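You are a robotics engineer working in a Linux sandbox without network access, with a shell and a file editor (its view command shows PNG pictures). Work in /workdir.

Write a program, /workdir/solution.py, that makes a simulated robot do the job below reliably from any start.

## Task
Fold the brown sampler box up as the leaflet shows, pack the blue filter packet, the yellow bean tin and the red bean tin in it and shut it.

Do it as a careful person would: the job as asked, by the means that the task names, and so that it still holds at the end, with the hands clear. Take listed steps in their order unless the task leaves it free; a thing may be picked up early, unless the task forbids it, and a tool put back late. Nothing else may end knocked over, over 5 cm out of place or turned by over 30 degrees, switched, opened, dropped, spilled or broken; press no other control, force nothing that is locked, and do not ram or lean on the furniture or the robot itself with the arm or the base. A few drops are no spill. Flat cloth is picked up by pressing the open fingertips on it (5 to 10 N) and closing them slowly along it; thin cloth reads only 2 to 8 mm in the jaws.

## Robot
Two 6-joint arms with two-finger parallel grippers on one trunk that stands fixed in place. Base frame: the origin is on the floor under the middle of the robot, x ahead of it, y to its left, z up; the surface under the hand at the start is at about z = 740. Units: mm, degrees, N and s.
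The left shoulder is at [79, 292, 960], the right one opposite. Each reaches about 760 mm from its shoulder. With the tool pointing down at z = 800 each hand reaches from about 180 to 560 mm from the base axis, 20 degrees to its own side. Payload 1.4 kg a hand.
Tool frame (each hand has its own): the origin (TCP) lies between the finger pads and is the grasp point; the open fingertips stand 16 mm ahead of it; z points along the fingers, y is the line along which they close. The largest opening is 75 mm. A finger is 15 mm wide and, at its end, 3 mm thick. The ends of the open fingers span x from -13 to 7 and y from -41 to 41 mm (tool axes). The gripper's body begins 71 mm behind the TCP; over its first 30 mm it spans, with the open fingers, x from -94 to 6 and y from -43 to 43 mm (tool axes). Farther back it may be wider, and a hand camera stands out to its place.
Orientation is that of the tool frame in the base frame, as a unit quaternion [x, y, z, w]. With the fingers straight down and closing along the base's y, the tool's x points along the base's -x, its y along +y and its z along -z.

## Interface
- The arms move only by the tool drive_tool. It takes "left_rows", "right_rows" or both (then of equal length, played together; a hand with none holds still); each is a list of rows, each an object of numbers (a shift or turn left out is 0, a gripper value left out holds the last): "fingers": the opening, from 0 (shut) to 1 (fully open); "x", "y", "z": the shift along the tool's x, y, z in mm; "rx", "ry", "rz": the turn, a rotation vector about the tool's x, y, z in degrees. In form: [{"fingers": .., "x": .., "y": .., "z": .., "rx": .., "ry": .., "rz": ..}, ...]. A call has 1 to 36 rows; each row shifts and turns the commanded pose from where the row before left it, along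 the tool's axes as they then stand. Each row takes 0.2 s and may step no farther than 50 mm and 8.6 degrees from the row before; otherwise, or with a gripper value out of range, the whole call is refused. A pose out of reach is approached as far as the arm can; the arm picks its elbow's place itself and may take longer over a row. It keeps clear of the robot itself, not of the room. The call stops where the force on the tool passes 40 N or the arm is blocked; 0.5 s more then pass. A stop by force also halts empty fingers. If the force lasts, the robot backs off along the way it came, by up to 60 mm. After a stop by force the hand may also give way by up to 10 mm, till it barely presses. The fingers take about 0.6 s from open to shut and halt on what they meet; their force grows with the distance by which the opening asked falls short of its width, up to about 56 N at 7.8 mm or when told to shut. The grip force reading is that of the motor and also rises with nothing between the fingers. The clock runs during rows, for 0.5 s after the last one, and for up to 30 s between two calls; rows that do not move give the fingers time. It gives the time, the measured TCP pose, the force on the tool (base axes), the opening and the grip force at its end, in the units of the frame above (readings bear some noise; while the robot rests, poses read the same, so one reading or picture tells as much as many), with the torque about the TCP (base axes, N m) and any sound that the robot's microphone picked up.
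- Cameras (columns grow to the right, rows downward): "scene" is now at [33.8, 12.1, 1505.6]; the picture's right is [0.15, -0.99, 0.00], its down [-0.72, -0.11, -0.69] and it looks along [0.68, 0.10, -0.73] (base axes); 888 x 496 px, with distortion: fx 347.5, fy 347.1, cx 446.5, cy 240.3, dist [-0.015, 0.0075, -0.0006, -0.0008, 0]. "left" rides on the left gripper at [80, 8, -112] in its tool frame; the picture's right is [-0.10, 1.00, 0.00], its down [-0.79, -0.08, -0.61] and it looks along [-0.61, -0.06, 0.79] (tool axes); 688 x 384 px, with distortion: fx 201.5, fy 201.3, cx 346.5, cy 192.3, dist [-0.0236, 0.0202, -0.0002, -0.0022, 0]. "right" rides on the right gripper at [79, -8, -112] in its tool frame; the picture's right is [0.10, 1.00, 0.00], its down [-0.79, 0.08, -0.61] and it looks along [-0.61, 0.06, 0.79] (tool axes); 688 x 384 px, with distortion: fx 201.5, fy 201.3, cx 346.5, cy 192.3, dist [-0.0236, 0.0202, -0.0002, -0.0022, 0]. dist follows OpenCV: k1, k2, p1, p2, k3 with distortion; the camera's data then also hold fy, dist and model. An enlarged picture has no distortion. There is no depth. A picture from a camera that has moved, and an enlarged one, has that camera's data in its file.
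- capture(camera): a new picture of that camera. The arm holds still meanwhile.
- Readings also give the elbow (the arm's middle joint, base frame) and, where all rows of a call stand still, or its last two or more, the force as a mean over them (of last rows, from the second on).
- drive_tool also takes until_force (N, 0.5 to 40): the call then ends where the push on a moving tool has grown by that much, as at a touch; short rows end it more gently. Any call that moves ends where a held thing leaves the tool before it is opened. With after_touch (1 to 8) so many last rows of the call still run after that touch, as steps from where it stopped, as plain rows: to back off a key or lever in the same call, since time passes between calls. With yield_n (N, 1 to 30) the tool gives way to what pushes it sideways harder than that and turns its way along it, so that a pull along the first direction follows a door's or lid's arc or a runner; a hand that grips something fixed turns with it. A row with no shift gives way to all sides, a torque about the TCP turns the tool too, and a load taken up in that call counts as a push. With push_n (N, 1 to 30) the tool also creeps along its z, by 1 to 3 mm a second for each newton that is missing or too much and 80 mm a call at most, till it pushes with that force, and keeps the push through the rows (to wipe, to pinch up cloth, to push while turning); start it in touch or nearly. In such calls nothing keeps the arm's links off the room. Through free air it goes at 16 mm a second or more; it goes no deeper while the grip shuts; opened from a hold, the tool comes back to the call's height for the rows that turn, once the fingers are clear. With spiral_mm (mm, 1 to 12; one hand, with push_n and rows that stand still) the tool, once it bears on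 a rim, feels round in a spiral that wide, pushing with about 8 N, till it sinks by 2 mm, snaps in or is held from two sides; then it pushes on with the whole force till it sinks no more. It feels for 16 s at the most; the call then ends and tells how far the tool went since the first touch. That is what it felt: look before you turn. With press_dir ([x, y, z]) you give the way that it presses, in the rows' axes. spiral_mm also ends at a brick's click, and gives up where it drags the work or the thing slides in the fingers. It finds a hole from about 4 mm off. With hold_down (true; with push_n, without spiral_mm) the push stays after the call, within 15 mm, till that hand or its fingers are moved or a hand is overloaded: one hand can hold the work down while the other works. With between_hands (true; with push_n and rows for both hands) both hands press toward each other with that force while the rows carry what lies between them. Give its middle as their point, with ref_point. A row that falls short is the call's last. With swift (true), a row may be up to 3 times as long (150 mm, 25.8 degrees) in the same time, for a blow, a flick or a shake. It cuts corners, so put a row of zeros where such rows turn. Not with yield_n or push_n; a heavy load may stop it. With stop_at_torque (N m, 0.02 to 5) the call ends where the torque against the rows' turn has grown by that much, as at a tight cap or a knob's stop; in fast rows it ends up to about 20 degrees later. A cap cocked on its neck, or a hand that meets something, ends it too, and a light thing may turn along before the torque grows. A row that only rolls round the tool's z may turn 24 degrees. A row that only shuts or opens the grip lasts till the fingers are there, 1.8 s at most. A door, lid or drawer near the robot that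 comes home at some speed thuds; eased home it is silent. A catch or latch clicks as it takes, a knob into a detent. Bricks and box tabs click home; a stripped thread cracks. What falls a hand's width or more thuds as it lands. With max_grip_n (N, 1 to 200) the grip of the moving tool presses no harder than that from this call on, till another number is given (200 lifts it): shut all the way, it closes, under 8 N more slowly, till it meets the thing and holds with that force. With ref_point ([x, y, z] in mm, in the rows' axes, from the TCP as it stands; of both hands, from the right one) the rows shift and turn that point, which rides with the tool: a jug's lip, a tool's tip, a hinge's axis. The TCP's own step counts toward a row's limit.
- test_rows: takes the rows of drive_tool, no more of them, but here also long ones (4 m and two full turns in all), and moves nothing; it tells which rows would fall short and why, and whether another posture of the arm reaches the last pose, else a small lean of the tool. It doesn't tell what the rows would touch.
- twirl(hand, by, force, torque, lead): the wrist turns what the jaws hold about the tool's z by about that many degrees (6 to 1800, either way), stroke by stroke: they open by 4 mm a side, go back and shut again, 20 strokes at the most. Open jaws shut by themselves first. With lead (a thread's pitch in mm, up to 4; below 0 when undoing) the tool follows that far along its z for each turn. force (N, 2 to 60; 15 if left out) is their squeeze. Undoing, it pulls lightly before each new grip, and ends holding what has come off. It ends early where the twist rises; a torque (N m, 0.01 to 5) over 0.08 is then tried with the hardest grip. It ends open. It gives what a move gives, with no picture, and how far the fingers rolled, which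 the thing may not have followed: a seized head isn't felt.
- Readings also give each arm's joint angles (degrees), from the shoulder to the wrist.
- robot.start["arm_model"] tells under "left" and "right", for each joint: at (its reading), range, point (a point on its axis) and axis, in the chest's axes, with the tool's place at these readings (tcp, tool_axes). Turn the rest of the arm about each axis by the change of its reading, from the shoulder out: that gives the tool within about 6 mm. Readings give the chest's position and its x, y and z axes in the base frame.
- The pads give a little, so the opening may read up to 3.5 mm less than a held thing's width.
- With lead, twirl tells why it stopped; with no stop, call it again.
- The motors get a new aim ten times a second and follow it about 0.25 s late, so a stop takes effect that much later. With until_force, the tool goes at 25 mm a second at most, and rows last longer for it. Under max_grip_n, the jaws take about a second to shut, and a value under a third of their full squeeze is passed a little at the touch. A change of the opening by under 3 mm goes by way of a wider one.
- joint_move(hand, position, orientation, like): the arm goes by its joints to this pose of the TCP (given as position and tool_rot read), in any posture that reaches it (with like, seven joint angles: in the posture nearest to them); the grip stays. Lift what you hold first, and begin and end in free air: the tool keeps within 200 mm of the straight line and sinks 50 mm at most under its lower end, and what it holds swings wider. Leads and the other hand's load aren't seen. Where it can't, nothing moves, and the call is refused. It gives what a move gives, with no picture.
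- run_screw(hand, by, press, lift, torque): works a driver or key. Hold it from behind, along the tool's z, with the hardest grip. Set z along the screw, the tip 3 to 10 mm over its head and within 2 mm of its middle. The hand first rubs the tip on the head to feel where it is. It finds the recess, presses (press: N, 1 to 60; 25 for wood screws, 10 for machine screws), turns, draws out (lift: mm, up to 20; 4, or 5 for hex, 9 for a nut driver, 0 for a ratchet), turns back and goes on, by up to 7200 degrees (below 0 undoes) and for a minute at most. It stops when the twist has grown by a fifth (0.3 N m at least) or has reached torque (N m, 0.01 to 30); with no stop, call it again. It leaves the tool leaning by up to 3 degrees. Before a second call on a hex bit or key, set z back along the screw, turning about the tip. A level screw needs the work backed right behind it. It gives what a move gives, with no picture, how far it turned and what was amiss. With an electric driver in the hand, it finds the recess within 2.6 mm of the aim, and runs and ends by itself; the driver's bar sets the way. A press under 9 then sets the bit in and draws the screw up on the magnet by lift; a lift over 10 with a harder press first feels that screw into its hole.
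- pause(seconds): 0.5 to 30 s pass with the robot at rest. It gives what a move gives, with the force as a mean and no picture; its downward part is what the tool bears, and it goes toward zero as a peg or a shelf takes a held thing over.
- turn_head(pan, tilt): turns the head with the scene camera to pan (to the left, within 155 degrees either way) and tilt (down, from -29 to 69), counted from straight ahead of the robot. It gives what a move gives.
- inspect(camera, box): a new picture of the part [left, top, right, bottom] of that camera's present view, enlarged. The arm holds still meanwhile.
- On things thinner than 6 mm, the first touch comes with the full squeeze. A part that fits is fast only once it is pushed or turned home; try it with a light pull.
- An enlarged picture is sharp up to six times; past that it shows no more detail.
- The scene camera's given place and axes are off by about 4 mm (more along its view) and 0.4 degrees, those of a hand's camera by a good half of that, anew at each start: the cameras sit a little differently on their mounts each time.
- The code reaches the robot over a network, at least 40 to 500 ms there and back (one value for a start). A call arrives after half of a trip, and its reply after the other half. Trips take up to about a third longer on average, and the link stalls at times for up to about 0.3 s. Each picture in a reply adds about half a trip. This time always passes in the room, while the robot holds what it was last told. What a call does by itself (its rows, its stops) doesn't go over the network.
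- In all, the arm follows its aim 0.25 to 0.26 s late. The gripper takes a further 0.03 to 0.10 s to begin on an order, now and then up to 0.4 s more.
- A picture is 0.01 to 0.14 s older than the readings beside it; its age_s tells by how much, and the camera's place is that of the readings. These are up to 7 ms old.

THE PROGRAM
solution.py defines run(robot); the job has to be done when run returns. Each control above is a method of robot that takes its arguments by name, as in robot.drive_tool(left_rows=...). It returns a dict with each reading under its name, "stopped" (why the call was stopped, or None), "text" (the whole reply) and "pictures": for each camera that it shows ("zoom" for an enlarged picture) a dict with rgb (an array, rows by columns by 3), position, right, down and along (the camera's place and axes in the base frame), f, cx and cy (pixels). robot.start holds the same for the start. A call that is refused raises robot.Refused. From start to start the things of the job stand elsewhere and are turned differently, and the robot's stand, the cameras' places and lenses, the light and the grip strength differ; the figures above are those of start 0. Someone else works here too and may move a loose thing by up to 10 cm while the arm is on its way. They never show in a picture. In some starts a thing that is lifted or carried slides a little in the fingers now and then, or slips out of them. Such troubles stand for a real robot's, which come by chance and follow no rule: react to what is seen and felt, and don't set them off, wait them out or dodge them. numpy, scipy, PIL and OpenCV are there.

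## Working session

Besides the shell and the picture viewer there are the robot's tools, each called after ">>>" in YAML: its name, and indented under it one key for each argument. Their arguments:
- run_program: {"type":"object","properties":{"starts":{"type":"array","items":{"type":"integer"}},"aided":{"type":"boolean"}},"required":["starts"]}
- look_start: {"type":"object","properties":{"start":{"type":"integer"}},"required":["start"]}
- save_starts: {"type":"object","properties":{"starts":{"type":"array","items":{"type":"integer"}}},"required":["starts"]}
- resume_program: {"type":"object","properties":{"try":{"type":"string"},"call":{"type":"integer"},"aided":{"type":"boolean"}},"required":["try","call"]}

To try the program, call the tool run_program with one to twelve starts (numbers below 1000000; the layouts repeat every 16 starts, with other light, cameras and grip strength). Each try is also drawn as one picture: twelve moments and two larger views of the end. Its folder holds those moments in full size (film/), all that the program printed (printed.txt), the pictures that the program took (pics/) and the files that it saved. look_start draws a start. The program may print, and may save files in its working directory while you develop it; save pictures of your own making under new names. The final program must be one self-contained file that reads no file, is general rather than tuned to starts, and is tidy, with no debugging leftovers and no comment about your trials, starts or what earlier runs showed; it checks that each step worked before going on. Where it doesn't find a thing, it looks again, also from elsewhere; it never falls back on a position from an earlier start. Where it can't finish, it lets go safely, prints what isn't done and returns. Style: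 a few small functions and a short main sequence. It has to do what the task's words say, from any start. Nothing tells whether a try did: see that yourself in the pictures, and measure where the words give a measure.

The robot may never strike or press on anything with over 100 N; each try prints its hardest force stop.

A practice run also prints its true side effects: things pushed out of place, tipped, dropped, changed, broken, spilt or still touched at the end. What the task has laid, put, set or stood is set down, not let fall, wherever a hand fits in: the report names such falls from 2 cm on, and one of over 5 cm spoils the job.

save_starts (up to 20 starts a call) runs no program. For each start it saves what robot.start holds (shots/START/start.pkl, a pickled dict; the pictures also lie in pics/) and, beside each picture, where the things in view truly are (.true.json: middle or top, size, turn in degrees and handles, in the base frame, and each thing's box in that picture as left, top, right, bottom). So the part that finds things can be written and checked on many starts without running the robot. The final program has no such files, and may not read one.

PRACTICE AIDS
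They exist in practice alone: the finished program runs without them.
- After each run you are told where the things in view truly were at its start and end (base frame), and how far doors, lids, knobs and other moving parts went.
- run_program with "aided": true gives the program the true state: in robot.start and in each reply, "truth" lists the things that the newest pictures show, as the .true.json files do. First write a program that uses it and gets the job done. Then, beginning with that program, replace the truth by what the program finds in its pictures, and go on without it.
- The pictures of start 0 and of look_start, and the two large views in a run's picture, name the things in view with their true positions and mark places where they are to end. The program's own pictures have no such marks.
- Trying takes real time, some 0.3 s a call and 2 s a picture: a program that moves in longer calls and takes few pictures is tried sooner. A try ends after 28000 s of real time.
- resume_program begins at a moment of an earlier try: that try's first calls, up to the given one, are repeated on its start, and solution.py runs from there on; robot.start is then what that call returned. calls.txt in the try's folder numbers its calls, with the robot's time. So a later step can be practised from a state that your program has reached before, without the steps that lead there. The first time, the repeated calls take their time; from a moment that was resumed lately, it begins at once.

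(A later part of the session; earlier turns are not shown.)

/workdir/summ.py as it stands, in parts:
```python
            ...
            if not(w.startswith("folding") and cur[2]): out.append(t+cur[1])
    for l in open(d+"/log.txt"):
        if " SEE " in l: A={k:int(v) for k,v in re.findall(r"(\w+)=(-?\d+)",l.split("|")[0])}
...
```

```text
truly, at the start (base frame, mm): brown sampler box middle [453.0, -129.0, 741.0], turned -171.0 degrees; blue filter packet middle [604.0, 277.0, 749.0], turned 0.0 degrees; brown sampler box inside top [453.0, -131.0, 743.0], turned -171.0 degrees; yellow bean tin middle [498.0, 206.0, 750.0], turned 37.0 degrees; red bean tin middle [607.0, 127.0, 750.0], turned -106.0 degrees; brown sampler box right front ear middle [322.0, -31.0, 741.0], turned to -0.0 degrees (shut 90.0, open 0.0); brown sampler box right side middle [341.0, -147.0, 741.0], turned to 0.0 degrees (shut 90.0, open 0.0); brown sampler box front wall middle [434.0, -12.0, 741.0], turned to -0.0 degrees (shut 90.0, open 0.0); brown sampler box inner wall middle [424.0, 46.0, 741.0], turned to -0.0 degrees (shut 90.0, open 0.0); brown sampler box wall top middle [429.0, 17.0, 741.0], turned to -0.0 degrees (shut 90.0, open 0.0); brown sampler box right back ear middle [360.0, -263.0, 741.0], turned to 0.0 degrees (shut 90.0, open 0.0); brown sampler box back wall middle [472.0, -246.0, 741.0], turned to -0.0 degrees (shut 90.0, open 0.0); brown sampler box left front ear middle [545.0, 5.0, 741.0], turned to -0.0 degrees (shut 90.0, open 0.0); brown sampler box left side middle [564.0, -111.0, 741.0], turned to 0.0 degrees (shut 90.0, open 0.0); brown sampler box left back ear middle [583.0, -227.0, 741.0], turned to 0.0 degrees (shut 90.0, open 0.0); brown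 sampler box right lid wing middle [389.0, -377.0, 741.0], turned to 0.0 degrees (shut 90.0, open 0.0)
truly, at the end (base frame, mm): brown sampler box middle [434.0, -92.0, 741.0], turned -178.0 degrees; blue filter packet middle [432.0, 276.0, 749.0], turned 0.0 degrees; brown sampler box inside top [434.0, -93.0, 743.0], turned -178.0 degrees; yellow bean tin middle [341.0, 277.0, 750.0], turned 37.0 degrees; red bean tin middle [524.0, 276.0, 750.0], turned -106.0 degrees; brown sampler box right lid wing middle [338.0, -329.0, 742.0], turned to 0.0 degrees (shut 90.0, open 0.0); brown sampler box lid flap middle [444.0, -431.0, 742.0], turned to 0.0 degrees (shut 90.0, open 0.0); brown sampler box lid middle [441.0, -323.0, 742.0], turned to -0.0 degrees (shut 90.0, open 0.0); brown sampler box right back ear middle [343.0, -211.0, 768.0], turned to -12.6 degrees (shut 90.0, open 0.0); brown sampler box back wall middle [437.0, -210.0, 742.0], turned to 0.0 degrees (shut 90.0, open 0.0); brown sampler box left lid wing middle [544.0, -323.0, 742.0], turned to 0.7 degrees (shut 90.0, open 0.0)
truly, parts that move: brown sampler box right front ear turns from 90 (shut) to 0 (open) degrees: -0 at the start, -27.9 to -0 on the way, -12.6 at the end; brown sampler box right side turns from 90 (shut) to 0 (open) degrees: 0 at the start, 0 to 146.3 on the way, 86.2 at the end; brown sampler box front wall turns from 90 (shut) to 0 (open) degrees: -0 at the start, -0 to 1.1 on the way, 0.1 at the end; brown sampler box inner wall turns from 90 (shut) to 0 (open) degrees: -0 at the start, -0 to -0 on the way, -0 at the end; brown sampler box wall top turns from 90 (shut) to 0 (open) degrees: -0 at the start, -0.2 to -0 on the way, -0.2 at the end; brown sampler box right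 back ear turns from 90 (shut) to 0 (open) degrees: 0 at the start, -27.9 to 0.2 on the way, -12.6 at the end; brown sampler box back wall turns from 90 (shut) to 0 (open) degrees: -0 at the start, -0.2 to 1.9 on the way, 0 at the end; brown sampler box left front ear turns from 90 (shut) to 0 (open) degrees: -0 at the start, -0 to 0.4 on the way, 0.4 at the end
Not done: lifting the far wall

start 21: the program ran to its end; ended at 748 s after 425 calls; force stops 2, the hardest at 46 N; side effects: none; picture: runs/053_start21/film.png
truly, at the start (base frame, mm): brown sampler box middle [375.0, -151.0, 741.0], turned 173.0 degrees; blue filter packet middle [500.0, 128.0, 749.0], turned -45.0 degrees; brown sampler box inside top [374.0, -153.0, 743.0], turned 173.0 degrees; yellow bean tin middle [361.0, 109.0, 750.0], turned 153.0 degrees; red bean tin middle [603.0, 160.0, 750.0], turned -102.0 degrees; brown sampler box back wall middle [359.0, -269.0, 741.0], turned to -0.0 degrees (shut 90.0, open 0.0); brown sampler box right side middle [262.0, -137.0, 741.0], turned to -0.0 degrees (shut 90.0, open 0.0); brown sampler box right back ear middle [247.0, -253.0, 741.0], turned to 0.0 degrees (shut 90.0, open 0.0); brown sampler box left side middle [487.0, -166.0, 741.0], turned to -0.0 degrees (shut 90.0, open 0.0); brown sampler box front wall middle [390.0, -34.0, 741.0], turned to -0.0 degrees (shut 90.0, open 0.0); brown sampler box left back ear middle [471.0, -283.0, 741.0], turned to 0.0 degrees (shut 90.0, open 0.0); brown sampler box right front ear middle [278.0, -20.0, 741.0], turned to -0.0 degrees (shut 90.0, open 0.0); brown sampler box wall top middle [394.0, -4.0, 741.0], turned to -0.0 degrees (shut 90.0, open 0.0); brown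 sampler box left front ear middle [502.0, -50.0, 741.0], turned to -0.0 degrees (shut 90.0, open 0.0); brown sampler box lid middle [345.0, -381.0, 741.0], turned to 0.0 degrees (shut 90.0, open 0.0); brown sampler box inner wall middle [398.0, 25.0, 741.0], turned to -0.0 degrees (shut 90.0, open 0.0)
truly, at the end (base frame, mm): brown sampler box middle [160.0, 592.0, 65.0], turned -26.0 degrees; blue filter packet middle [409.0, 276.0, 749.0], turned -45.0 degrees; brown sampler box inside top [159.0, 590.0, 64.0], turned -26.0 degrees; yellow bean tin middle [329.0, 277.0, 750.0], turned 146.0 degrees; red bean tin middle [502.0, 276.0, 750.0], turned -102.0 degrees
truly, parts that move: brown sampler box back wall turns from 90 (shut) to 0 (open) degrees: -0 at the start, -5.3 to 1.8 on the way, -2.8 at the end; brown sampler box right side turns from 90 (shut) to 0 (open) degrees: -0 at the start, -0 to 159.7 on the way, 91.6 at the end; brown sampler box right back ear turns from 90 (shut) to 0 (open) degrees: 0 at the start, -74.5 to 0 on the way, -34.2 at the end; brown sampler box left side turns from 90 (shut) to 0 (open) degrees: -0 at the start, -0 to 146.8 on the way, 87.4 at the end; brown sampler box front wall turns from 90 (shut) to 0 (open) degrees: -0 at the start, -0.3 to 90.6 on the way, 46.4 at the end; brown sampler box left back ear turns from 90 (shut) to 0 (open) degrees: 0 at the start, -27.9 to 0.6 on the way, -13 at the end; brown sampler box right front ear turns from 90 (shut) to 0 (open) degrees: -0 at the start, -74.5 to 145.9 on the way, 88.3 at the end; brown sampler box wall top turns from 90 (shut) to 0 (open) degrees: -0 at the start, -4.5 to 47.8 on the way, 24.6 at the end
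Not done: locking the front wall

start 22: the program ran to its end; ended at 799 s after 487 calls; force stops 2, the hardest at 41 N; side effects: none; picture: runs/053_start22/film.png
truly, at the start (base frame, mm): brown sampler box middle [429.0, -128.0, 741.0], turned 177.0 degrees; blue filter packet middle [647.0, -15.0, 749.0], turned -3.0 degrees; brown sampler box inside top [429.0, -130.0, 743.0], turned 177.0 degrees; yellow bean tin middle [262.0, 92.0, 750.0], turned 103.0 degrees; red bean tin middle [657.0, 79.0, 750.0], turned -140.0 degrees; brown sampler box right side middle [316.0, -122.0, 741.0], turned to 0.0 degrees (shut 90.0, open 0.0); brown sampler box right back ear middle [310.0, -239.0, 741.0], turned to 0.0 degrees (shut 90.0, open 0.0); brown sampler box back wall middle [423.0, -246.0, 741.0], turned to -0.0 degrees (shut 90.0, open 0.0); brown sampler box inner wall middle [439.0, 49.0, 741.0], turned to -0.0 degrees (shut 90.0, open 0.0); brown sampler box wall top middle [438.0, 20.0, 741.0], turned to -0.0 degrees (shut 90.0, open 0.0); brown sampler box right front ear middle [323.0, -5.0, 741.0], turned to -0.0 degrees (shut 90.0, open 0.0); brown sampler box front wall middle [436.0, -10.0, 741.0], turned to -0.0 degrees (shut 90.0, open 0.0); brown sampler box left side middle [542.0, -135.0, 741.0], turned to 0.0 degrees (shut 90.0, open 0.0); brown sampler box right lid wing middle [313.0, -357.0, 741.0], turned to 0.0 degrees (shut 90.0, open 0.0); brown sampler box left back ear middle [535.0, -252.0, 741.0], turned to 0.0 degrees (shut 90.0, open 0.0); brown sampler box lid middle [416.0, -359.0, 741.0], turned to 0.0 degrees (shut 90.0, open 0.0)
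truly, at the end (base frame, mm): brown sampler box middle [231.0, 395.0, 126.0], turned 157.0 degrees; blue filter packet middle [503.0, 274.0, 749.0], turned 4.0 degrees; brown sampler box inside top [232.0, 397.0, 127.0], turned 157.0 degrees; yellow bean tin middle [321.0, 270.0, 750.0], turned 103.0 degrees; red bean tin middle [410.0, 275.0, 750.0], turned -140.0 degrees; leaflet middle [654.0, -407.0, 873.0], turned -95.0 degrees
truly, parts that move: brown sampler box right side turns from 90 (shut) to 0 (open) degrees: 0 at the start, 0 to 160 on the way, 91.7 at the end; brown sampler box right back ear turns from 90 (shut) to 0 (open) degrees: 0 at the start, -75.5 to 0.4 on the way, -30.1 at the end; brown sampler box back wall turns from 90 (shut) to 0 (open) degrees: -0 at the start, -3.8 to 2 on the way, -3.8 at the end; brown sampler box inner wall turns from 90 (shut) to 0 (open) degrees: -0 at the start, -0 to 100.8 on the way, 57.8 at the end; brown sampler box wall top turns from 90 (shut) to 0 (open) degrees: -0 at the start, -0 to 97.6 on the way, 53.7 at the end; brown sampler box right front ear turns from 90 (shut) to 0 (open) degrees: -0 at the start, -75.6 to 145.4 on the way, 88.5 at the end; brown sampler box front wall turns from 90 (shut) to 0 (open) degrees: -0 at the start, -0.4 to 91.3 on the way, 50.4 at the end; brown sampler box left side turns from 90 (shut) to 0 (open) degrees: 0 at the start, 0 to 158.7 on the way, 91 at the end
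Not done: locking the front wall

start 24: the program ran to its end; ended at 920 s after 497 calls; force stops 0; side effects: none; picture: runs/053_start24/film.png
truly, at the start (base frame, mm): brown sampler box middle [452.0, -92.0, 741.0], turned 142.0 degrees; blue filter packet middle [680.0, 117.0, 749.0], turned 70.0 degrees; brown sampler box inside top [451.0, -94.0, 743.0], turned 142.0 degrees; yellow bean tin middle [563.0, 219.0, 750.0], turned -133.0 degrees; red bean tin middle [432.0, 173.0, 750.0], turned 125.0 degrees; brown sampler box right back ear middle [291.0, -117.0, 741.0], turned to 0.0 degrees (shut 90.0, open 0.0); brown sampler box right front ear middle [434.0, 70.0, 741.0], turned to -0.0 degrees (shut 90.0, open 0.0); brown sampler box back wall middle [380.0, -186.0, 741.0], turned to -0.0 degrees (shut 90.0, open 0.0); brown sampler box right side middle [362.0, -23.0, 741.0], turned to 0.0 degrees (shut 90.0, open 0.0); brown sampler box right lid wing middle [227.0, -216.0, 741.0], turned to 0.0 degrees (shut 90.0, open 0.0); brown sampler box lid middle [311.0, -276.0, 741.0], turned to -0.0 degrees (shut 90.0, open 0.0); brown sampler box left back ear middle [470.0, -255.0, 741.0], turned to 0.0 degrees (shut 90.0, open 0.0); brown sampler box inner wall middle [560.0, 48.0, 741.0], turned to -0.0 degrees (shut 90.0, open 0.0); brown sampler box wall top middle [542.0, 25.0, 741.0], turned to -0.0 degrees (shut 90.0, open 0.0); brown sampler box front wall middle [524.0, 1.0, 741.0], turned to -0.0 degrees (shut 90.0, open 0.0); brown sampler box left side middle [542.0, -162.0, 741.0], turned to -0.0 degrees (shut 90.0, open 0.0)
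truly, at the end (base frame, mm): brown sampler box middle [409.0, -98.0, 741.0], turned 179.0 degrees; blue filter packet middle [533.0, 276.0, 749.0], turned 70.0 degrees; brown sampler box inside top [409.0, -100.0, 743.0], turned 179.0 degrees; yellow bean tin middle [442.0, 275.0, 750.0], turned -133.0 degrees; red bean tin middle [354.0, 277.0, 750.0], turned 126.0 degrees; brown sampler box lid flap middle [400.0, -438.0, 742.0], turned to 0.0 degrees (shut 90.0, open 0.0); brown sampler box right lid wing middle [300.0, -331.0, 742.0], turned to 0.0 degrees (shut 90.0, open 0.0); brown sampler box lid middle [403.0, -330.0, 741.0], turned to -0.0 degrees (shut 90.0, open 0.0); brown sampler box right back ear middle [300.0, -206.0, 768.0], turned to -41.7 degrees (shut 90.0, open 0.0); brown sampler box left lid wing middle [506.0, -336.0, 742.0], turned to 0.5 degrees (shut 90.0, open 0.0); brown sampler box back wall middle [406.0, -217.0, 741.0], turned to 0.0 degrees (shut 90.0, open 0.0); brown sampler box left back ear middle [500.0, -218.0, 768.0], turned to -12.5 degrees (shut 90.0, open 0.0)
truly, parts that move: brown sampler box right back ear turns from 90 (shut) to 0 (open) degrees: 0 at the start, -75.3 to 0.2 on the way, -41.7 at the end; brown sampler box right front ear turns from 90 (shut) to 0 (open) degrees: -0 at the start, -75.4 to 139.4 on the way, 87.2 at the end; brown sampler box back wall turns from 90 (shut) to 0 (open) degrees: -0 at the start, -0.2 to 1.4 on the way, 0 at the end; brown sampler box right side turns from 90 (shut) to 0 (open) degrees: 0 at the start, 0 to 160 on the way, 89.8 at the end; brown sampler box right lid wing turns from 90 (shut) to 0 (open) degrees: 0 at the start, 0 to 0.1 on the way, 0 at the end; brown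 sampler box lid turns from 90 (shut) to 0 (open) degrees: -0 at the start, -0.4 to 0.3 on the way, -0 at the end; brown sampler box left back ear turns from 90 (shut) to 0 (open) degrees: 0 at the start, -27.9 to 0.6 on the way, -12.5 at the end; brown sampler box inner wall turns from 90 (shut) to 0 (open) degrees: -0 at the start, -0.1 to 132.3 on the way, 76.7 at the end
Not done: locking the front wall

start 25: the program ran to its end; ended at 1321 s after 850 calls; force stops 6, the hardest at 44 N; side effects: none; picture: runs/053_start25/film.png
truly, at the start (base frame, mm): brown sampler box middle [370.0, -31.0, 741.0], turned 152.0 degrees; blue filter packet middle [227.0, 332.0, 749.0], turned -118.0 degrees; brown sampler box inside top [369.0, -33.0, 743.0], turned 152.0 degrees; yellow bean tin middle [529.0, 209.0, 750.0], turned -116.0 degrees; red bean tin middle [225.0, 161.0, 750.0], turned 45.0 degrees; brown sampler box right side middle [270.0, 23.0, 741.0], turned to 0.0 degrees (shut 90.0, open 0.0); brown sampler box right back ear middle [215.0, -81.0, 741.0], turned to 0.0 degrees (shut 90.0, open 0.0); brown sampler box back wall middle [314.0, -135.0, 741.0], turned to -0.0 degrees (shut 90.0, open 0.0); brown sampler box right front ear middle [326.0, 126.0, 741.0], turned to -0.0 degrees (shut 90.0, open 0.0); brown sampler box front wall middle [426.0, 73.0, 741.0], turned to -0.0 degrees (shut 90.0, open 0.0); brown sampler box inner wall middle [454.0, 125.0, 741.0], turned to -0.0 degrees (shut 90.0, open 0.0); brown sampler box wall top middle [440.0, 99.0, 741.0], turned to -0.0 degrees (shut 90.0, open 0.0); brown sampler box right lid wing middle [168.0, -189.0, 741.0], turned to 0.0 degrees (shut 90.0, open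 0.0); brown sampler box left side middle [470.0, -85.0, 741.0], turned to 0.0 degrees (shut 90.0, open 0.0); brown sampler box lid middle [260.0, -235.0, 741.0], turned to 0.0 degrees (shut 90.0, open 0.0); brown sampler box left back ear middle [414.0, -188.0, 741.0], turned to 0.0 degrees (shut 90.0, open 0.0)
truly, at the end (base frame, mm): brown sampler box middle [382.0, 19.0, 741.0], turned 178.0 degrees
truly, parts that move: brown sampler box right side turns from 90 (shut) to 0 (open) degrees: 0 at the start, 0 to 159.4 on the way, 90.4 at the end; brown sampler box right back ear turns from 90 (shut) to 0 (open) degrees: 0 at the start, -73.6 to 145.1 on the way, 86.8 at the end; brown sampler box back wall turns from 90 (shut) to 0 (open) degrees: -0 at the start, -1.4 to 39.3 on the way, 39.3 at the end; brown sampler box right front ear turns from 90 (shut) to 0 (open) degrees: -0 at the start, -73.6 to 144.3 on the way, 89.6 at the end; brown sampler box front wall turns from 90 (shut) to 0 (open) degrees: -0 at the start, -0.3 to 90.5 on the way, 89.5 at the end; brown sampler box inner wall turns from 90 (shut) to 0 (open) degrees: -0 at the start, -0.1 to 110.7 on the way, 97.5 at the end; brown sampler box wall top turns from 90 (shut) to 0 (open) degrees: -0 at the start, -0.1 to 97.6 on the way, 81.7 at the end; brown sampler box right lid wing turns from 90 (shut) to 0 (open) degrees: 0 at the start, 0 to 166.4 on the way, 90.1 at the end

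start 26: the program ran to its end; ended at 291 s after 224 calls; force stops 0; side effects: none; picture: runs/053_start26/film.png
truly, at the start (base frame, mm): brown sampler box middle [314.0, -264.0, 741.0], turned 156.0 degrees; blue filter packet middle [545.0, 106.0, 749.0], turned -144.0 degrees; brown sampler box inside top [313.0, -265.0, 743.0], turned 156.0 degrees; yellow bean tin middle [235.0, 114.0, 750.0], turned 67.0 degrees; red bean tin middle [478.0, -42.0, 750.0], turned 164.0 degrees; brown sampler box front wall middle [362.0, -156.0, 741.0], turned to -0.0 degrees (shut 90.0, open 0.0); brown sampler box wall top middle [374.0, -128.0, 741.0], turned to -0.0 degrees (shut 90.0, open 0.0); brown sampler box right side middle [210.0, -217.0, 741.0], turned to 0.0 degrees (shut 90.0, open 0.0); brown sampler box right front ear middle [259.0, -110.0, 741.0], turned to -0.0 degrees (shut 90.0, open 0.0); brown sampler box left side middle [417.0, -310.0, 741.0], turned to -0.0 degrees (shut 90.0, open 0.0); brown sampler box inner wall middle [386.0, -101.0, 741.0], turned to -0.0 degrees (shut 90.0, open 0.0); brown sampler box left front ear middle [465.0, -203.0, 741.0], turned to -0.0 degrees (shut 90.0, open 0.0); brown sampler box back wall middle [265.0, -371.0, 741.0], turned to -0.0 degrees (shut 90.0, open 0.0); brown sampler box right back ear middle [162.0, -325.0, 741.0], turned to 0.0 degrees (shut 90.0, open 0.0); brown sampler box left back ear middle [369.0, -417.0, 741.0], turned to 0.0 degrees (shut 90.0, open 0.0); brown sampler box lid middle [219.0, -475.0, 741.0], turned to 0.0 degrees (shut 90.0, open 0.0)
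truly, at the end (base frame, mm): brown sampler box middle [335.0, -96.0, 742.0], turned 180.0 degrees; blue filter packet middle [410.0, 252.0, 749.0], turned -144.0 degrees; brown sampler box inside top [335.0, -98.0, 743.0], turned 180.0 degrees; yellow bean tin middle [320.0, 249.0, 750.0], turned 67.0 degrees; red bean tin middle [501.0, 254.0, 750.0], turned 165.0 degrees; brown sampler box lid flap middle [334.0, -436.0, 742.0], turned to 0.0 degrees (shut 90.0, open 0.0); brown sampler box right lid wing middle [232.0, -331.0, 742.0], turned to 0.4 degrees (shut 90.0, open 0.0); brown sampler box lid middle [334.0, -328.0, 741.0], turned to 0.1 degrees (shut 90.0, open 0.0); brown sampler box left lid wing middle [437.0, -331.0, 742.0], turned to 0.0 degrees (shut 90.0, open 0.0); brown sampler box right back ear middle [222.0, -213.0, 742.0], turned to 0.1 degrees (shut 90.0, open 0.0); brown sampler box back wall middle [335.0, -215.0, 742.0], turned to -0.2 degrees (shut 90.0, open 0.0); leaflet middle [597.0, -519.0, 873.0], turned -102.0 degrees; brown sampler box left back ear middle [439.0, -214.0, 762.0], turned to 0.1 degrees (shut 90.0, open 0.0)
truly, parts that move: brown sampler box front wall turns from 90 (shut) to 0 (open) degrees: -0 at the start, -0 to 0.3 on the way, 0.1 at the end; brown sampler box wall top turns from 90 (shut) to 0 (open) degrees: -0 at the start, -0 to -0 on the way, -0 at the end; brown sampler box right side turns from 90 (shut) to 0 (open) degrees: 0 at the start, 0 to 1.1 on the way, 1.1 at the end; brown sampler box right front ear turns from 90 (shut) to 0 (open) degrees: -0 at the start, -0 to 0.2 on the way, 0.2 at the end; brown sampler box left side turns from 90 (shut) to 0 (open) degrees: -0 at the start, -0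 to 87.9 on the way, 48.6 at the end; brown sampler box inner wall turns from 90 (shut) to 0 (open) degrees: -0 at the start, -0 to -0 on the way, -0 at the end; brown sampler box left front ear turns from 90 (shut) to 0 (open) degrees: -0 at the start, -0 to -0 on the way, -0 at the end; brown sampler box back wall turns from 90 (shut) to 0 (open) degrees: -0 at the start, -0.2 to 0.2 on the way, -0.2 at the end
Not done: lifting the near wall

start 29: the program ran to its end; ended at 1291 s after 820 calls; force stops 2, the hardest at 44 N; side effects: none; picture: runs/053_start29/film.png
truly, at the start (base frame, mm): brown sampler box middle [422.0, -241.0, 741.0], turned 164.0 degrees; blue filter packet middle [451.0, 220.0, 749.0], turned 8.0 degrees; brown sampler box inside top [422.0, -243.0, 743.0], turned 164.0 degrees; yellow bean tin middle [463.0, 128.0, 750.0], turned -31.0 degrees; red bean tin middle [625.0, 106.0, 750.0], turned 63.0 degrees; brown sampler box right side middle [313.0, -210.0, 741.0], turned to 0.0 degrees (shut 90.0, open 0.0); brown sampler box right front ear middle [346.0, -97.0, 741.0], turned to -0.0 degrees (shut 90.0, open 0.0); brown sampler box front wall middle [455.0, -128.0, 741.0], turned to -0.0 degrees (shut 90.0, open 0.0); brown sampler box right back ear middle [281.0, -323.0, 741.0], turned to 0.0 degrees (shut 90.0, open 0.0); brown sampler box wall top middle [463.0, -99.0, 741.0], turned to -0.0 degrees (shut 90.0, open 0.0); brown sampler box inner wall middle [471.0, -71.0, 741.0], turned to -0.0 degrees (shut 90.0, open 0.0); brown sampler box back wall middle [389.0, -355.0, 741.0], turned to -0.0 degrees (shut 90.0, open 0.0); brown sampler box left side middle [531.0, -273.0, 741.0], turned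 to 0.0 degrees (shut 90.0, open 0.0); brown sampler box left front ear middle [563.0, -160.0, 741.0], turned to -0.0 degrees (shut 90.0, open 0.0); brown sampler box right lid wing middle [258.0, -438.0, 741.0], turned to 0.0 degrees (shut 90.0, open 0.0); brown sampler box left back ear middle [498.0, -386.0, 741.0], turned to 0.0 degrees (shut 90.0, open 0.0)
truly, at the end (base frame, mm): brown sampler box middle [387.0, 25.0, 741.0], turned 178.0 degrees; brown sampler box wall top middle [390.0, 114.0, 794.0], turned to 91.3 degrees (shut 90.0, open 0.0)
truly, parts that move: brown sampler box right side turns from 90 (shut) to 0 (open) degrees: 0 at the start, 0 to 159.6 on the way, 89.7 at the end; brown sampler box right front ear turns from 90 (shut) to 0 (open) degrees: -0 at the start, -74.3 to 145.1 on the way, 89.6 at the end; brown sampler box front wall turns from 90 (shut) to 0 (open) degrees: -0 at the start, -0.4 to 90.7 on the way, 89.5 at the end; brown sampler box right back ear turns from 90 (shut) to 0 (open) degrees: 0 at the start, -74.3 to 142.2 on the way, 85.5 at the end; brown sampler box wall top turns from 90 (shut) to 0 (open) degrees: -0 at the start, -0.1 to 98.4 on the way, 91.3 at the end; brown sampler box inner wall turns from 90 (shut) to 0 (open) degrees: -0 at the start, -0 to 111 on the way, 87.9 at the end; brown sampler box back wall turns from 90 (shut) to 0 (open) degrees: -0 at the start, -2.1 to 39.5 on the way, 39.5 at the end; brown sampler box left side turns from 90 (shut) to 0 (open) degrees: 0 at the start, 0 to 158.8 on the way, 91.2 at the end

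start 30: the program ran to its end; ended at 895 s after 521 calls; force stops 2, the hardest at 44 N; side effects: sampler on the floor; picture: runs/053_start30/film.png
truly, at the start (base frame, mm): brown sampler box middle [427.0, -142.0, 741.0], turned -171.0 degrees; blue filter packet middle [635.0, 81.0, 749.0], turned 16.0 degrees; brown sampler box inside top [428.0, -144.0, 743.0], turned -171.0 degrees; yellow bean tin middle [466.0, 166.0, 750.0], turned -119.0 degrees; red bean tin middle [603.0, 188.0, 750.0], turned -15.0 degrees; brown sampler box right side middle [316.0, -160.0, 741.0], turned to 0.0 degrees (shut 90.0, open 0.0); brown sampler box right back ear middle [334.0, -276.0, 741.0], turned to 0.0 degrees (shut 90.0, open 0.0); brown sampler box back wall middle [446.0, -259.0, 741.0], turned to -0.0 degrees (shut 90.0, open 0.0); brown sampler box inner wall middle [399.0, 34.0, 741.0], turned to -0.0 degrees (shut 90.0, open 0.0); brown sampler box right front ear middle [297.0, -44.0, 741.0], turned to -0.0 degrees (shut 90.0, open 0.0); brown sampler box front wall middle [409.0, -25.0, 741.0], turned to -0.0 degrees (shut 90.0, open 0.0); brown sampler box wall top middle [404.0, 4.0, 741.0], turned to -0.0 degrees (shut 90.0, open 0.0); brown sampler box left side middle [539.0, -124.0, 741.0], turned to 0.0 degrees (shut 90.0, open 0.0); brown sampler box right lid wing middle [363.0, -390.0, 741.0], turned to 0.0 degrees (shut 90.0, open 0.0); brown sampler box left back ear middle [557.0, -240.0, 741.0], turned to 0.0 degrees (shut 90.0, open 0.0); brown sampler box lid middle [464.0, -370.0, 741.0], turned to 0.0 degrees (shut 90.0, open 0.0)
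truly, at the end (base frame, mm): brown sampler box middle [130.0, 476.0, 2.0], turned -37.0 degrees; blue filter packet middle [501.0, 277.0, 749.0], turned 17.0 degrees; yellow bean tin middle [320.0, 276.0, 750.0], turned -119.0 degrees; red bean tin middle [410.0, 276.0, 750.0], turned -15.0 degrees
truly, parts that move: brown sampler box right side turns from 90 (shut) to 0 (open) degrees: 0 at the start, 0 to 158.6 on the way, 90 at the end; brown sampler box right back ear turns from 90 (shut) to 0 (open) degrees: 0 at the start, -70.9 to 0.1 on the way, -36.5 at the end; brown sampler box back wall turns from 90 (shut) to 0 (open) degrees: -0 at the start, -1.3 to 3.4 on the way, 3.4 at the end; brown sampler box inner wall turns from 90 (shut) to 0 (open) degrees: -0 at the start, -0.3 to 77.4 on the way, 50.2 at the end; brown sampler box right front ear turns from 90 (shut) to 0 (open) degrees: -0 at the start, -71 to 144.3 on the way, 87.9 at the end; brown sampler box front wall turns from 90 (shut) to 0 (open) degrees: -0 at the start, -0.3 to 90.6 on the way, 60 at the end; brown sampler box wall top turns from 90 (shut) to 0 (open) degrees: -0 at the start, -0.1 to 97 on the way, 62.3 at the end; brown sampler box left side turns from 90 (shut) to 0 (open) degrees: 0 at the start, 0 to 157.7 on the way, 91.4 at the end
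Not done: locking the front wall

start 31: the program ran to its end; ended at 1391 s after 793 calls; force stops 0; side effects: none; picture: runs/053_start31/film.png
truly, at the start (base frame, mm): brown sampler box middle [455.0, -279.0, 741.0], turned 162.0 degrees; blue filter packet middle [589.0, 167.0, 749.0], turned -114.0 degrees; brown sampler box inside top [455.0, -280.0, 743.0], turned 162.0 degrees; yellow bean tin middle [455.0, 151.0, 750.0], turned -142.0 degrees; red bean tin middle [444.0, 31.0, 750.0], turned 98.0 degrees; brown sampler box right side middle [348.0, -244.0, 741.0], turned to -0.0 degrees (shut 90.0, open 0.0); brown sampler box right front ear middle [384.0, -132.0, 741.0], turned to -0.0 degrees (shut 90.0, open 0.0); brown sampler box right back ear middle [312.0, -356.0, 741.0], turned to 0.0 degrees (shut 90.0, open 0.0); brown sampler box front wall middle [492.0, -166.0, 741.0], turned to -0.0 degrees (shut 90.0, open 0.0); brown sampler box wall top middle [501.0, -137.0, 741.0], turned to -0.0 degrees (shut 90.0, open 0.0); brown sampler box inner wall middle [510.0, -109.0, 741.0], turned to -0.0 degrees (shut 90.0, open 0.0); brown sampler box back wall middle [419.0, -391.0, 741.0], turned to -0.0 degrees (shut 90.0, open 0.0); brown sampler box right lid wing middle [286.0, -471.0, 741.0], turned to 0.0 degrees (shut 90.0, open 0.0); brown sampler box left side middle [563.0, -313.0, 741.0], turned to -0.0 degrees (shut 90.0, open 0.0); brown sampler box left front ear middle [599.0, -201.0, 741.0], turned to -0.0 degrees (shut 90.0, open 0.0); brown sampler box lid middle [385.0, -499.0, 741.0], turned to 0.0 degrees (shut 90.0, open 0.0)
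truly, at the end (base frame, mm): brown sampler box middle [424.0, 27.0, 741.0], turned 178.0 degrees
truly, parts that move: brown sampler box right side turns from 90 (shut) to 0 (open) degrees: -0 at the start, -0 to 160.5 on the way, 89.6 at the end; brown sampler box right front ear turns from 90 (shut) to 0 (open) degrees: -0 at the start, -77 to 145.5 on the way, 89.6 at the end; brown sampler box right back ear turns from 90 (shut) to 0 (open) degrees: 0 at the start, -76.9 to 146.9 on the way, 86.9 at the end; brown sampler box front wall turns from 90 (shut) to 0 (open) degrees: -0 at the start, -0.9 to 91.2 on the way, 89.5 at the end; brown sampler box wall top turns from 90 (shut) to 0 (open) degrees: -0 at the start, -0.1 to 98.6 on the way, 83.4 at the end; brown sampler box inner wall turns from 90 (shut) to 0 (open) degrees: -0 at the start, -0.3 to 110.6 on the way, 95.8 at the end; brown sampler box back wall turns from 90 (shut) to 0 (open) degrees: -0 at the start, -2.1 to 39.8 on the way, 39.8 at the end; brown sampler box right lid wing turns from 90 (shut) to 0 (open) degrees: 0 at the start, 0 to 166.5 on the way, 89.7 at the end
```

```bash
cd /workdir; sed -i 's/    for l in open(d+"\/log.txt"):/    for l in open(d+"\/log.txt"):\n        if "LAYOUT" in l: out.append(l.split()[3])/' summ.py; python3 summ.py 053 | sed 's/sett-. //g; s/(right hand): force on too/Rf/g; s/(left hand): force on tool/Lf/g' | cut -c1-420
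```

```text
start16 B plac ^nw0 ^nw4 ^nw20 ^nw33 nw=41 nw=86 nw=90 ^fw1 ^fw16 ^fw28 fw=86 fw=90 ^I0 ^I4 ^I11 ^I16 ^I22 ffe=88 nfe=-10 nfe=80 F0/6/25!(inner wall does not go dow) F51/57/45 F52/30/67 F52/30/67 GIVEUP
start17 A plac ^nw0 ^nw14 ^nw26 nw=36 nw=85 nw=90 ^fw0 ^fw16 ^fw27 fw=86 fw=90 ^I0 ^I7 ^I15 ^I22 ffe=87 nfe=-10 nfe=87 F51/50/50 F90/80/99 nbe=84 fbe=94 movi ^nwi10 ^nwi13 ^nwi12 ^nwi25 nwi=92 ^fwi1 ^fwi14 ^fwi31 fwi=85 fwi=89 ^flap18 ^flap33 flap=79 lift:B16/L-1/f79 rais:B39/L0/f79 pack-b pack-y pack-r shut:B44/L40/f80!(lid does not go in) shut:B46/L45/f80!(lid does not go in) shut:B47/L45/f80!(Rf) shut:B49/L47/f80!
start18 B plac ^nw3 ^nw17 ^nw29 nw=29 nw=85 nw=89 ^fw1 ^fw3 ^fw20 ^fw32 fw=85 fw=90 ^I0 ^I7 ^I17 ffe=87 nfe=-43!(Lf) nfe=88 F52/32/78 F52/32/78 F52/33/78 F52/31/78 GIVEUP
start20 A plac ^nw11 ^nw21 nw=22!(near wall is not in finger) plac nw=83 nw=46!(near wall is not in finger) nw=88 ^fw1!(Rf) ^fw0 ^fw0!(Rf) ^fw0!(Rf) ^fw0 ^fw0 ^fw0 ^fw0 ^fw0 ^fw0 GIVEUP
start21 B plac ^nw15 ^nw28 nw=28 nw=84 nw=90 ^fw1 ^fw15 ^fw28 fw=84 fw=54!(far wall is not in fingers) fw=89 ^I0 ^I5 ^I13 ^I21 ffe=86 nfe=-42!(Lf) nfe=87 F85/30/108!(inner wall does not go dow) F46/25/74!(box has moved) F46/25/74!(a pose is out of reach) F46/25/74!(a pose is out of reach) GIVEUP
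start22 B plac ^nw0 ^nw22 nw=22 nw=83 nw=90 ^fw0 ^fw16 ^fw29 fw=85 fw=90 ^I0 ^I6 ^I11 ^I16 ^I21 ffe=87 nfe=-13 nfe=86 F0/5/18!(Lf) F52/55/41 F83/57/75!(Lf) F83/57/75!(stopped (left hand): held) GIVEUP
start24 B plac ^nw0 ^nw3 ^nw17 ^nw26 nw=35 nw=85 nw=89 ^fw1 ^fw15 ^fw27 fw=87 ^I0 ^I6 ^I10 ^I13 ^I17 ffe=82 nfe=-24 nfe=81 F52/33/77 F52/32/77 F52/32/77 F52/33/77 GIVEUP
start25 A plac ^nw0 ^nw1 ^nw11 ^nw21!(Rf) ^nw28 nw=38 nw=85 nw=90 ^fw1!(Rf) ^fw16 ^fw29 fw=86 fw=90 ^I0 ^I3 ^I10 ^I17 ffe=86 nfe=-41!(Lf) nfe=86 F0/5/17!(Lf) F51/54/48 F90/81/98 nbe=86 fbe=94 movi ^nwi0!(Rf) ^nwi0!(Rf) ^nwi0 ^nwi0 ^nwi7 ^nwi26 nwi=92 ^fwi1 ^fwi26 fwi=92 ^flap4 ^flap25 flap=78 lift:B16/L-2/f78 rais:B39/L0/f78 pack-b pack-y pack-r shut:B90/L56/f78 shut:B88/L94/f86
start26 B plac ^fw3 ^fw20 ^fw31 fw=31 ^nw1!(a hand fell short) ^nw1!(a hand fell short) ^nw1!(a hand fell short) ^nw1!(a hand fell short) ^nw1!(a hand fell short) ^nw1!(a hand fell short) ^nw1!(a hand fell short) ^nw1!(a hand fell short) ^nw1!(a hand fell short) ^nw1!(a hand fell short) GIVEUP
start29 A plac ^nw5 ^nw21 ^nw32 nw=32 nw=85 nw=89 ^fw1 ^fw9 ^fw24 fw=85 fw=90 ^I0 ^I5 ^I10 ^I17 ffe=88 nfe=-42!(Lf) nfe=86 F51/55/38 F51/55/38!(Lf) F90/94/85 nbe=76 nbe=83 fbe=93 movi ^nwi16 ^nwi32 nwi=92 ^fwi0 ^fwi6 ^fwi38 fwi=92 ^flap8 ^flap29 flap=78 lift:B15/L-2/f78 rais:B40/L0/f78 pack-b pack-y pack-r shut:B90/L58/f78 shut:B86/L94/f85
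start30 A plac ^nw8 ^nw22 nw=22 nw=83 nw=89 ^fw1 ^fw7 ^fw22 fw=84 fw=89 ^I0 ^I6 ^I14 ^I19 ffe=88 nfe=-40!(Lf) nfe=86 F0/6/24!(Lf) F0/6/24 F0/6/24 F0/6/24 GIVEUP
start31 B plac ^nw9 ^nw24 nw=24 nw=83 nw=89 ^fw1 ^fw16 ^fw29 fw=86 fw=90 ^I0 ^I6 ^I14 ^I21 ffe=88 nfe=-10 nfe=87 F0/3/23!(inner wall does not go dow) F51/57/48 F90/82/98 nbe=87 fbe=93 movi ^nwi0 ^nwi0 ^nwi1 ^nwi20 ^nwi30 nwi=93 ^fwi1 ^fwi20 ^fwi35 fwi=93 ^flap21 ^flap35 flap=80 lift:B15/L-2/f80 rais:B40/L0/f80 pack-b pack-y pack-r shut:B90/L58/f79 shut:B88/L93/f86
```

```bash
cd /workdir; awk '/STEP placing/{f=1} /STEP lifting the inner wall 1/{exit} f&&(/SEE|STEP|pinch:15|clamp:19|fold:17/)' runs/053_start31/log.txt | sed 's/  */ /g; s/real.*//' | cut -c1-125 | head -40
```

```text
90 STEP placing the blank 0 t 144 
90 STEP lifting the near wall 0 t 144 
100 .pinch:15 r tip [-107.2 -54.8 -2.4] e [ 1.8 0.2 -0.3] 0.8 F [-1 -2 22] w 67.4 g 6.9
105 SEE nw=9 | [ 452.8 -277.7] -18 moved [-2.6 0.1 0.1]
105 STEP lifting the near wall 1 t 167 
112 .pinch:15 r tip [-105.1 -53.4 -1.7] e [3.3 1.6 0.2] 1.0 F [-1 2 22] w 65.3 g 9.2
117 SEE nw=24 | [ 461. -280.1] -18 moved [ 8.5 -0. -0.3]
122 .clamp:19 r tip [-80. -56. 39.] e [ 6.5 -1. 1.1] 1.6 F [-2 -1 1] w 2.2 g 26.0
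128 SEE nw=24 | [428. -96.8] -1 moved [18. -1.8 -0.7]
128 STEP folding the near wall 0 t 205 
133 .clamp:19 r tip [-85.4 -56. 39.1] e [ 1.1 -1. 1.2] 0.8 F [-3 -2 2] w 2.5 g 28.5
136 SEE nw=83 fw=1 | [430.2 -97.6] -1 moved [ 2.5 -0.9 -0.2]
151 SEE nw=83 fw=1 nbe=-41 | [430.7 -97.8] -0 moved [ 0.4 -0.2 0.6]
151 STEP folding the near wall 1 t 258 
156 .clamp:19 r tip [-86.8 -54.9 33.1] e [-0.3 0.1 -0.3] 0.5 F [ 3 2 -1] w 2.7 g 27.7
159 SEE nw=89 nfe=-41 nbe=-41 | [430.2 -96.7] -0 moved [-0.4 0.9 0.2]
175 SEE nw=89 nfe=-41 nbe=-44 | [431. -97.3] 0 moved [ 0.8 -0.5 0. ]
175 STEP folding the far wall 0 t 310 
175 STEP lifting the far wall 0 t 310 
183 .pinch:15 r tip [109. -59.1 0.2] e [-0. 0.9 0.7] 0.2 F [-2 -1 22] w 67.4 g 9.4
188 SEE nw=96 fw=1 nfe=-41 nbe=-44 | [428. -96.8] 0 moved [-2.8 0.2 -0.1]
188 STEP lifting the far wall 1 t 331 
197 .pinch:15 r tip [107.6 -58.6 0.9] e [ 0.6 1.4 -0. ] 0.2 F [ 2 2 22] w 67.5 g 8.8
202 SEE nw=96 fw=16 nfe=-41 nbe=-44 | [419.3 -97.5] 0 moved [-8.5 -0.7 0.1]
202 STEP lifting the far wall 2 t 353 
211 .pinch:15 r tip [103.3 -59.1 1. ] e [1. 0.9 1.7] 0.2 F [ 0 0 23] w 65.1 g 8.9
216 SEE nw=95 fw=29 nfe=-41 nbe=-44 | [414. -97.3] 0 moved [-5.4 -0.2 -0.2]
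221 .clamp:19 r tip [ 86.2 -58. 34. ] e [-0.3 2. 0.2] 1.1 F [ 5 1 -1] w 2.4 g 27.9
224 SEE nw=95 fw=86 nfe=-41 nbe=-44 | [411.8 -96. ] 0 moved [-2.3 1. 0.1]
238 SEE nw=95 fw=86 nfe=-41 nbe=-44 fbe=-34 | [409.3 -96.5] -1 moved [-2.6 -0.4 -1. ]
238 STEP folding the far wall 1 t 424 
243 .clamp:19 r tip [ 87.4 -60.5 33.9] e [ 0.9 -0.5 0.5] 0.6 F [-4 0 1] w 2.4 g 28.5
246 SEE nw=95 fw=90 nfe=-44 ffe=-35 nbe=-44 fbe=-34 | [409.4 -97.4] -1 moved [ 0.1 -1. 0.1]
261 SEE nw=95 fw=90 nfe=-44 ffe=-35 nbe=-44 fbe=-38 | [409.3 -98.5] -1 moved [-0.1 -1.1 -0.1]
261 STEP lifting the inner wall 0 t 472 
269 .pinch:15 l tip [-42.7 175.5 -0.4] e [2.3 1.7 0.6] 0.6 F [ 2 1 22] w 64.9 g 8.1
274 SEE nw=95 fw=95 nfe=-44 ffe=-41 nbe=-44 fbe=-38 | [408.7 -96.8] -1 moved [-0.7 1.7 0.1]
```

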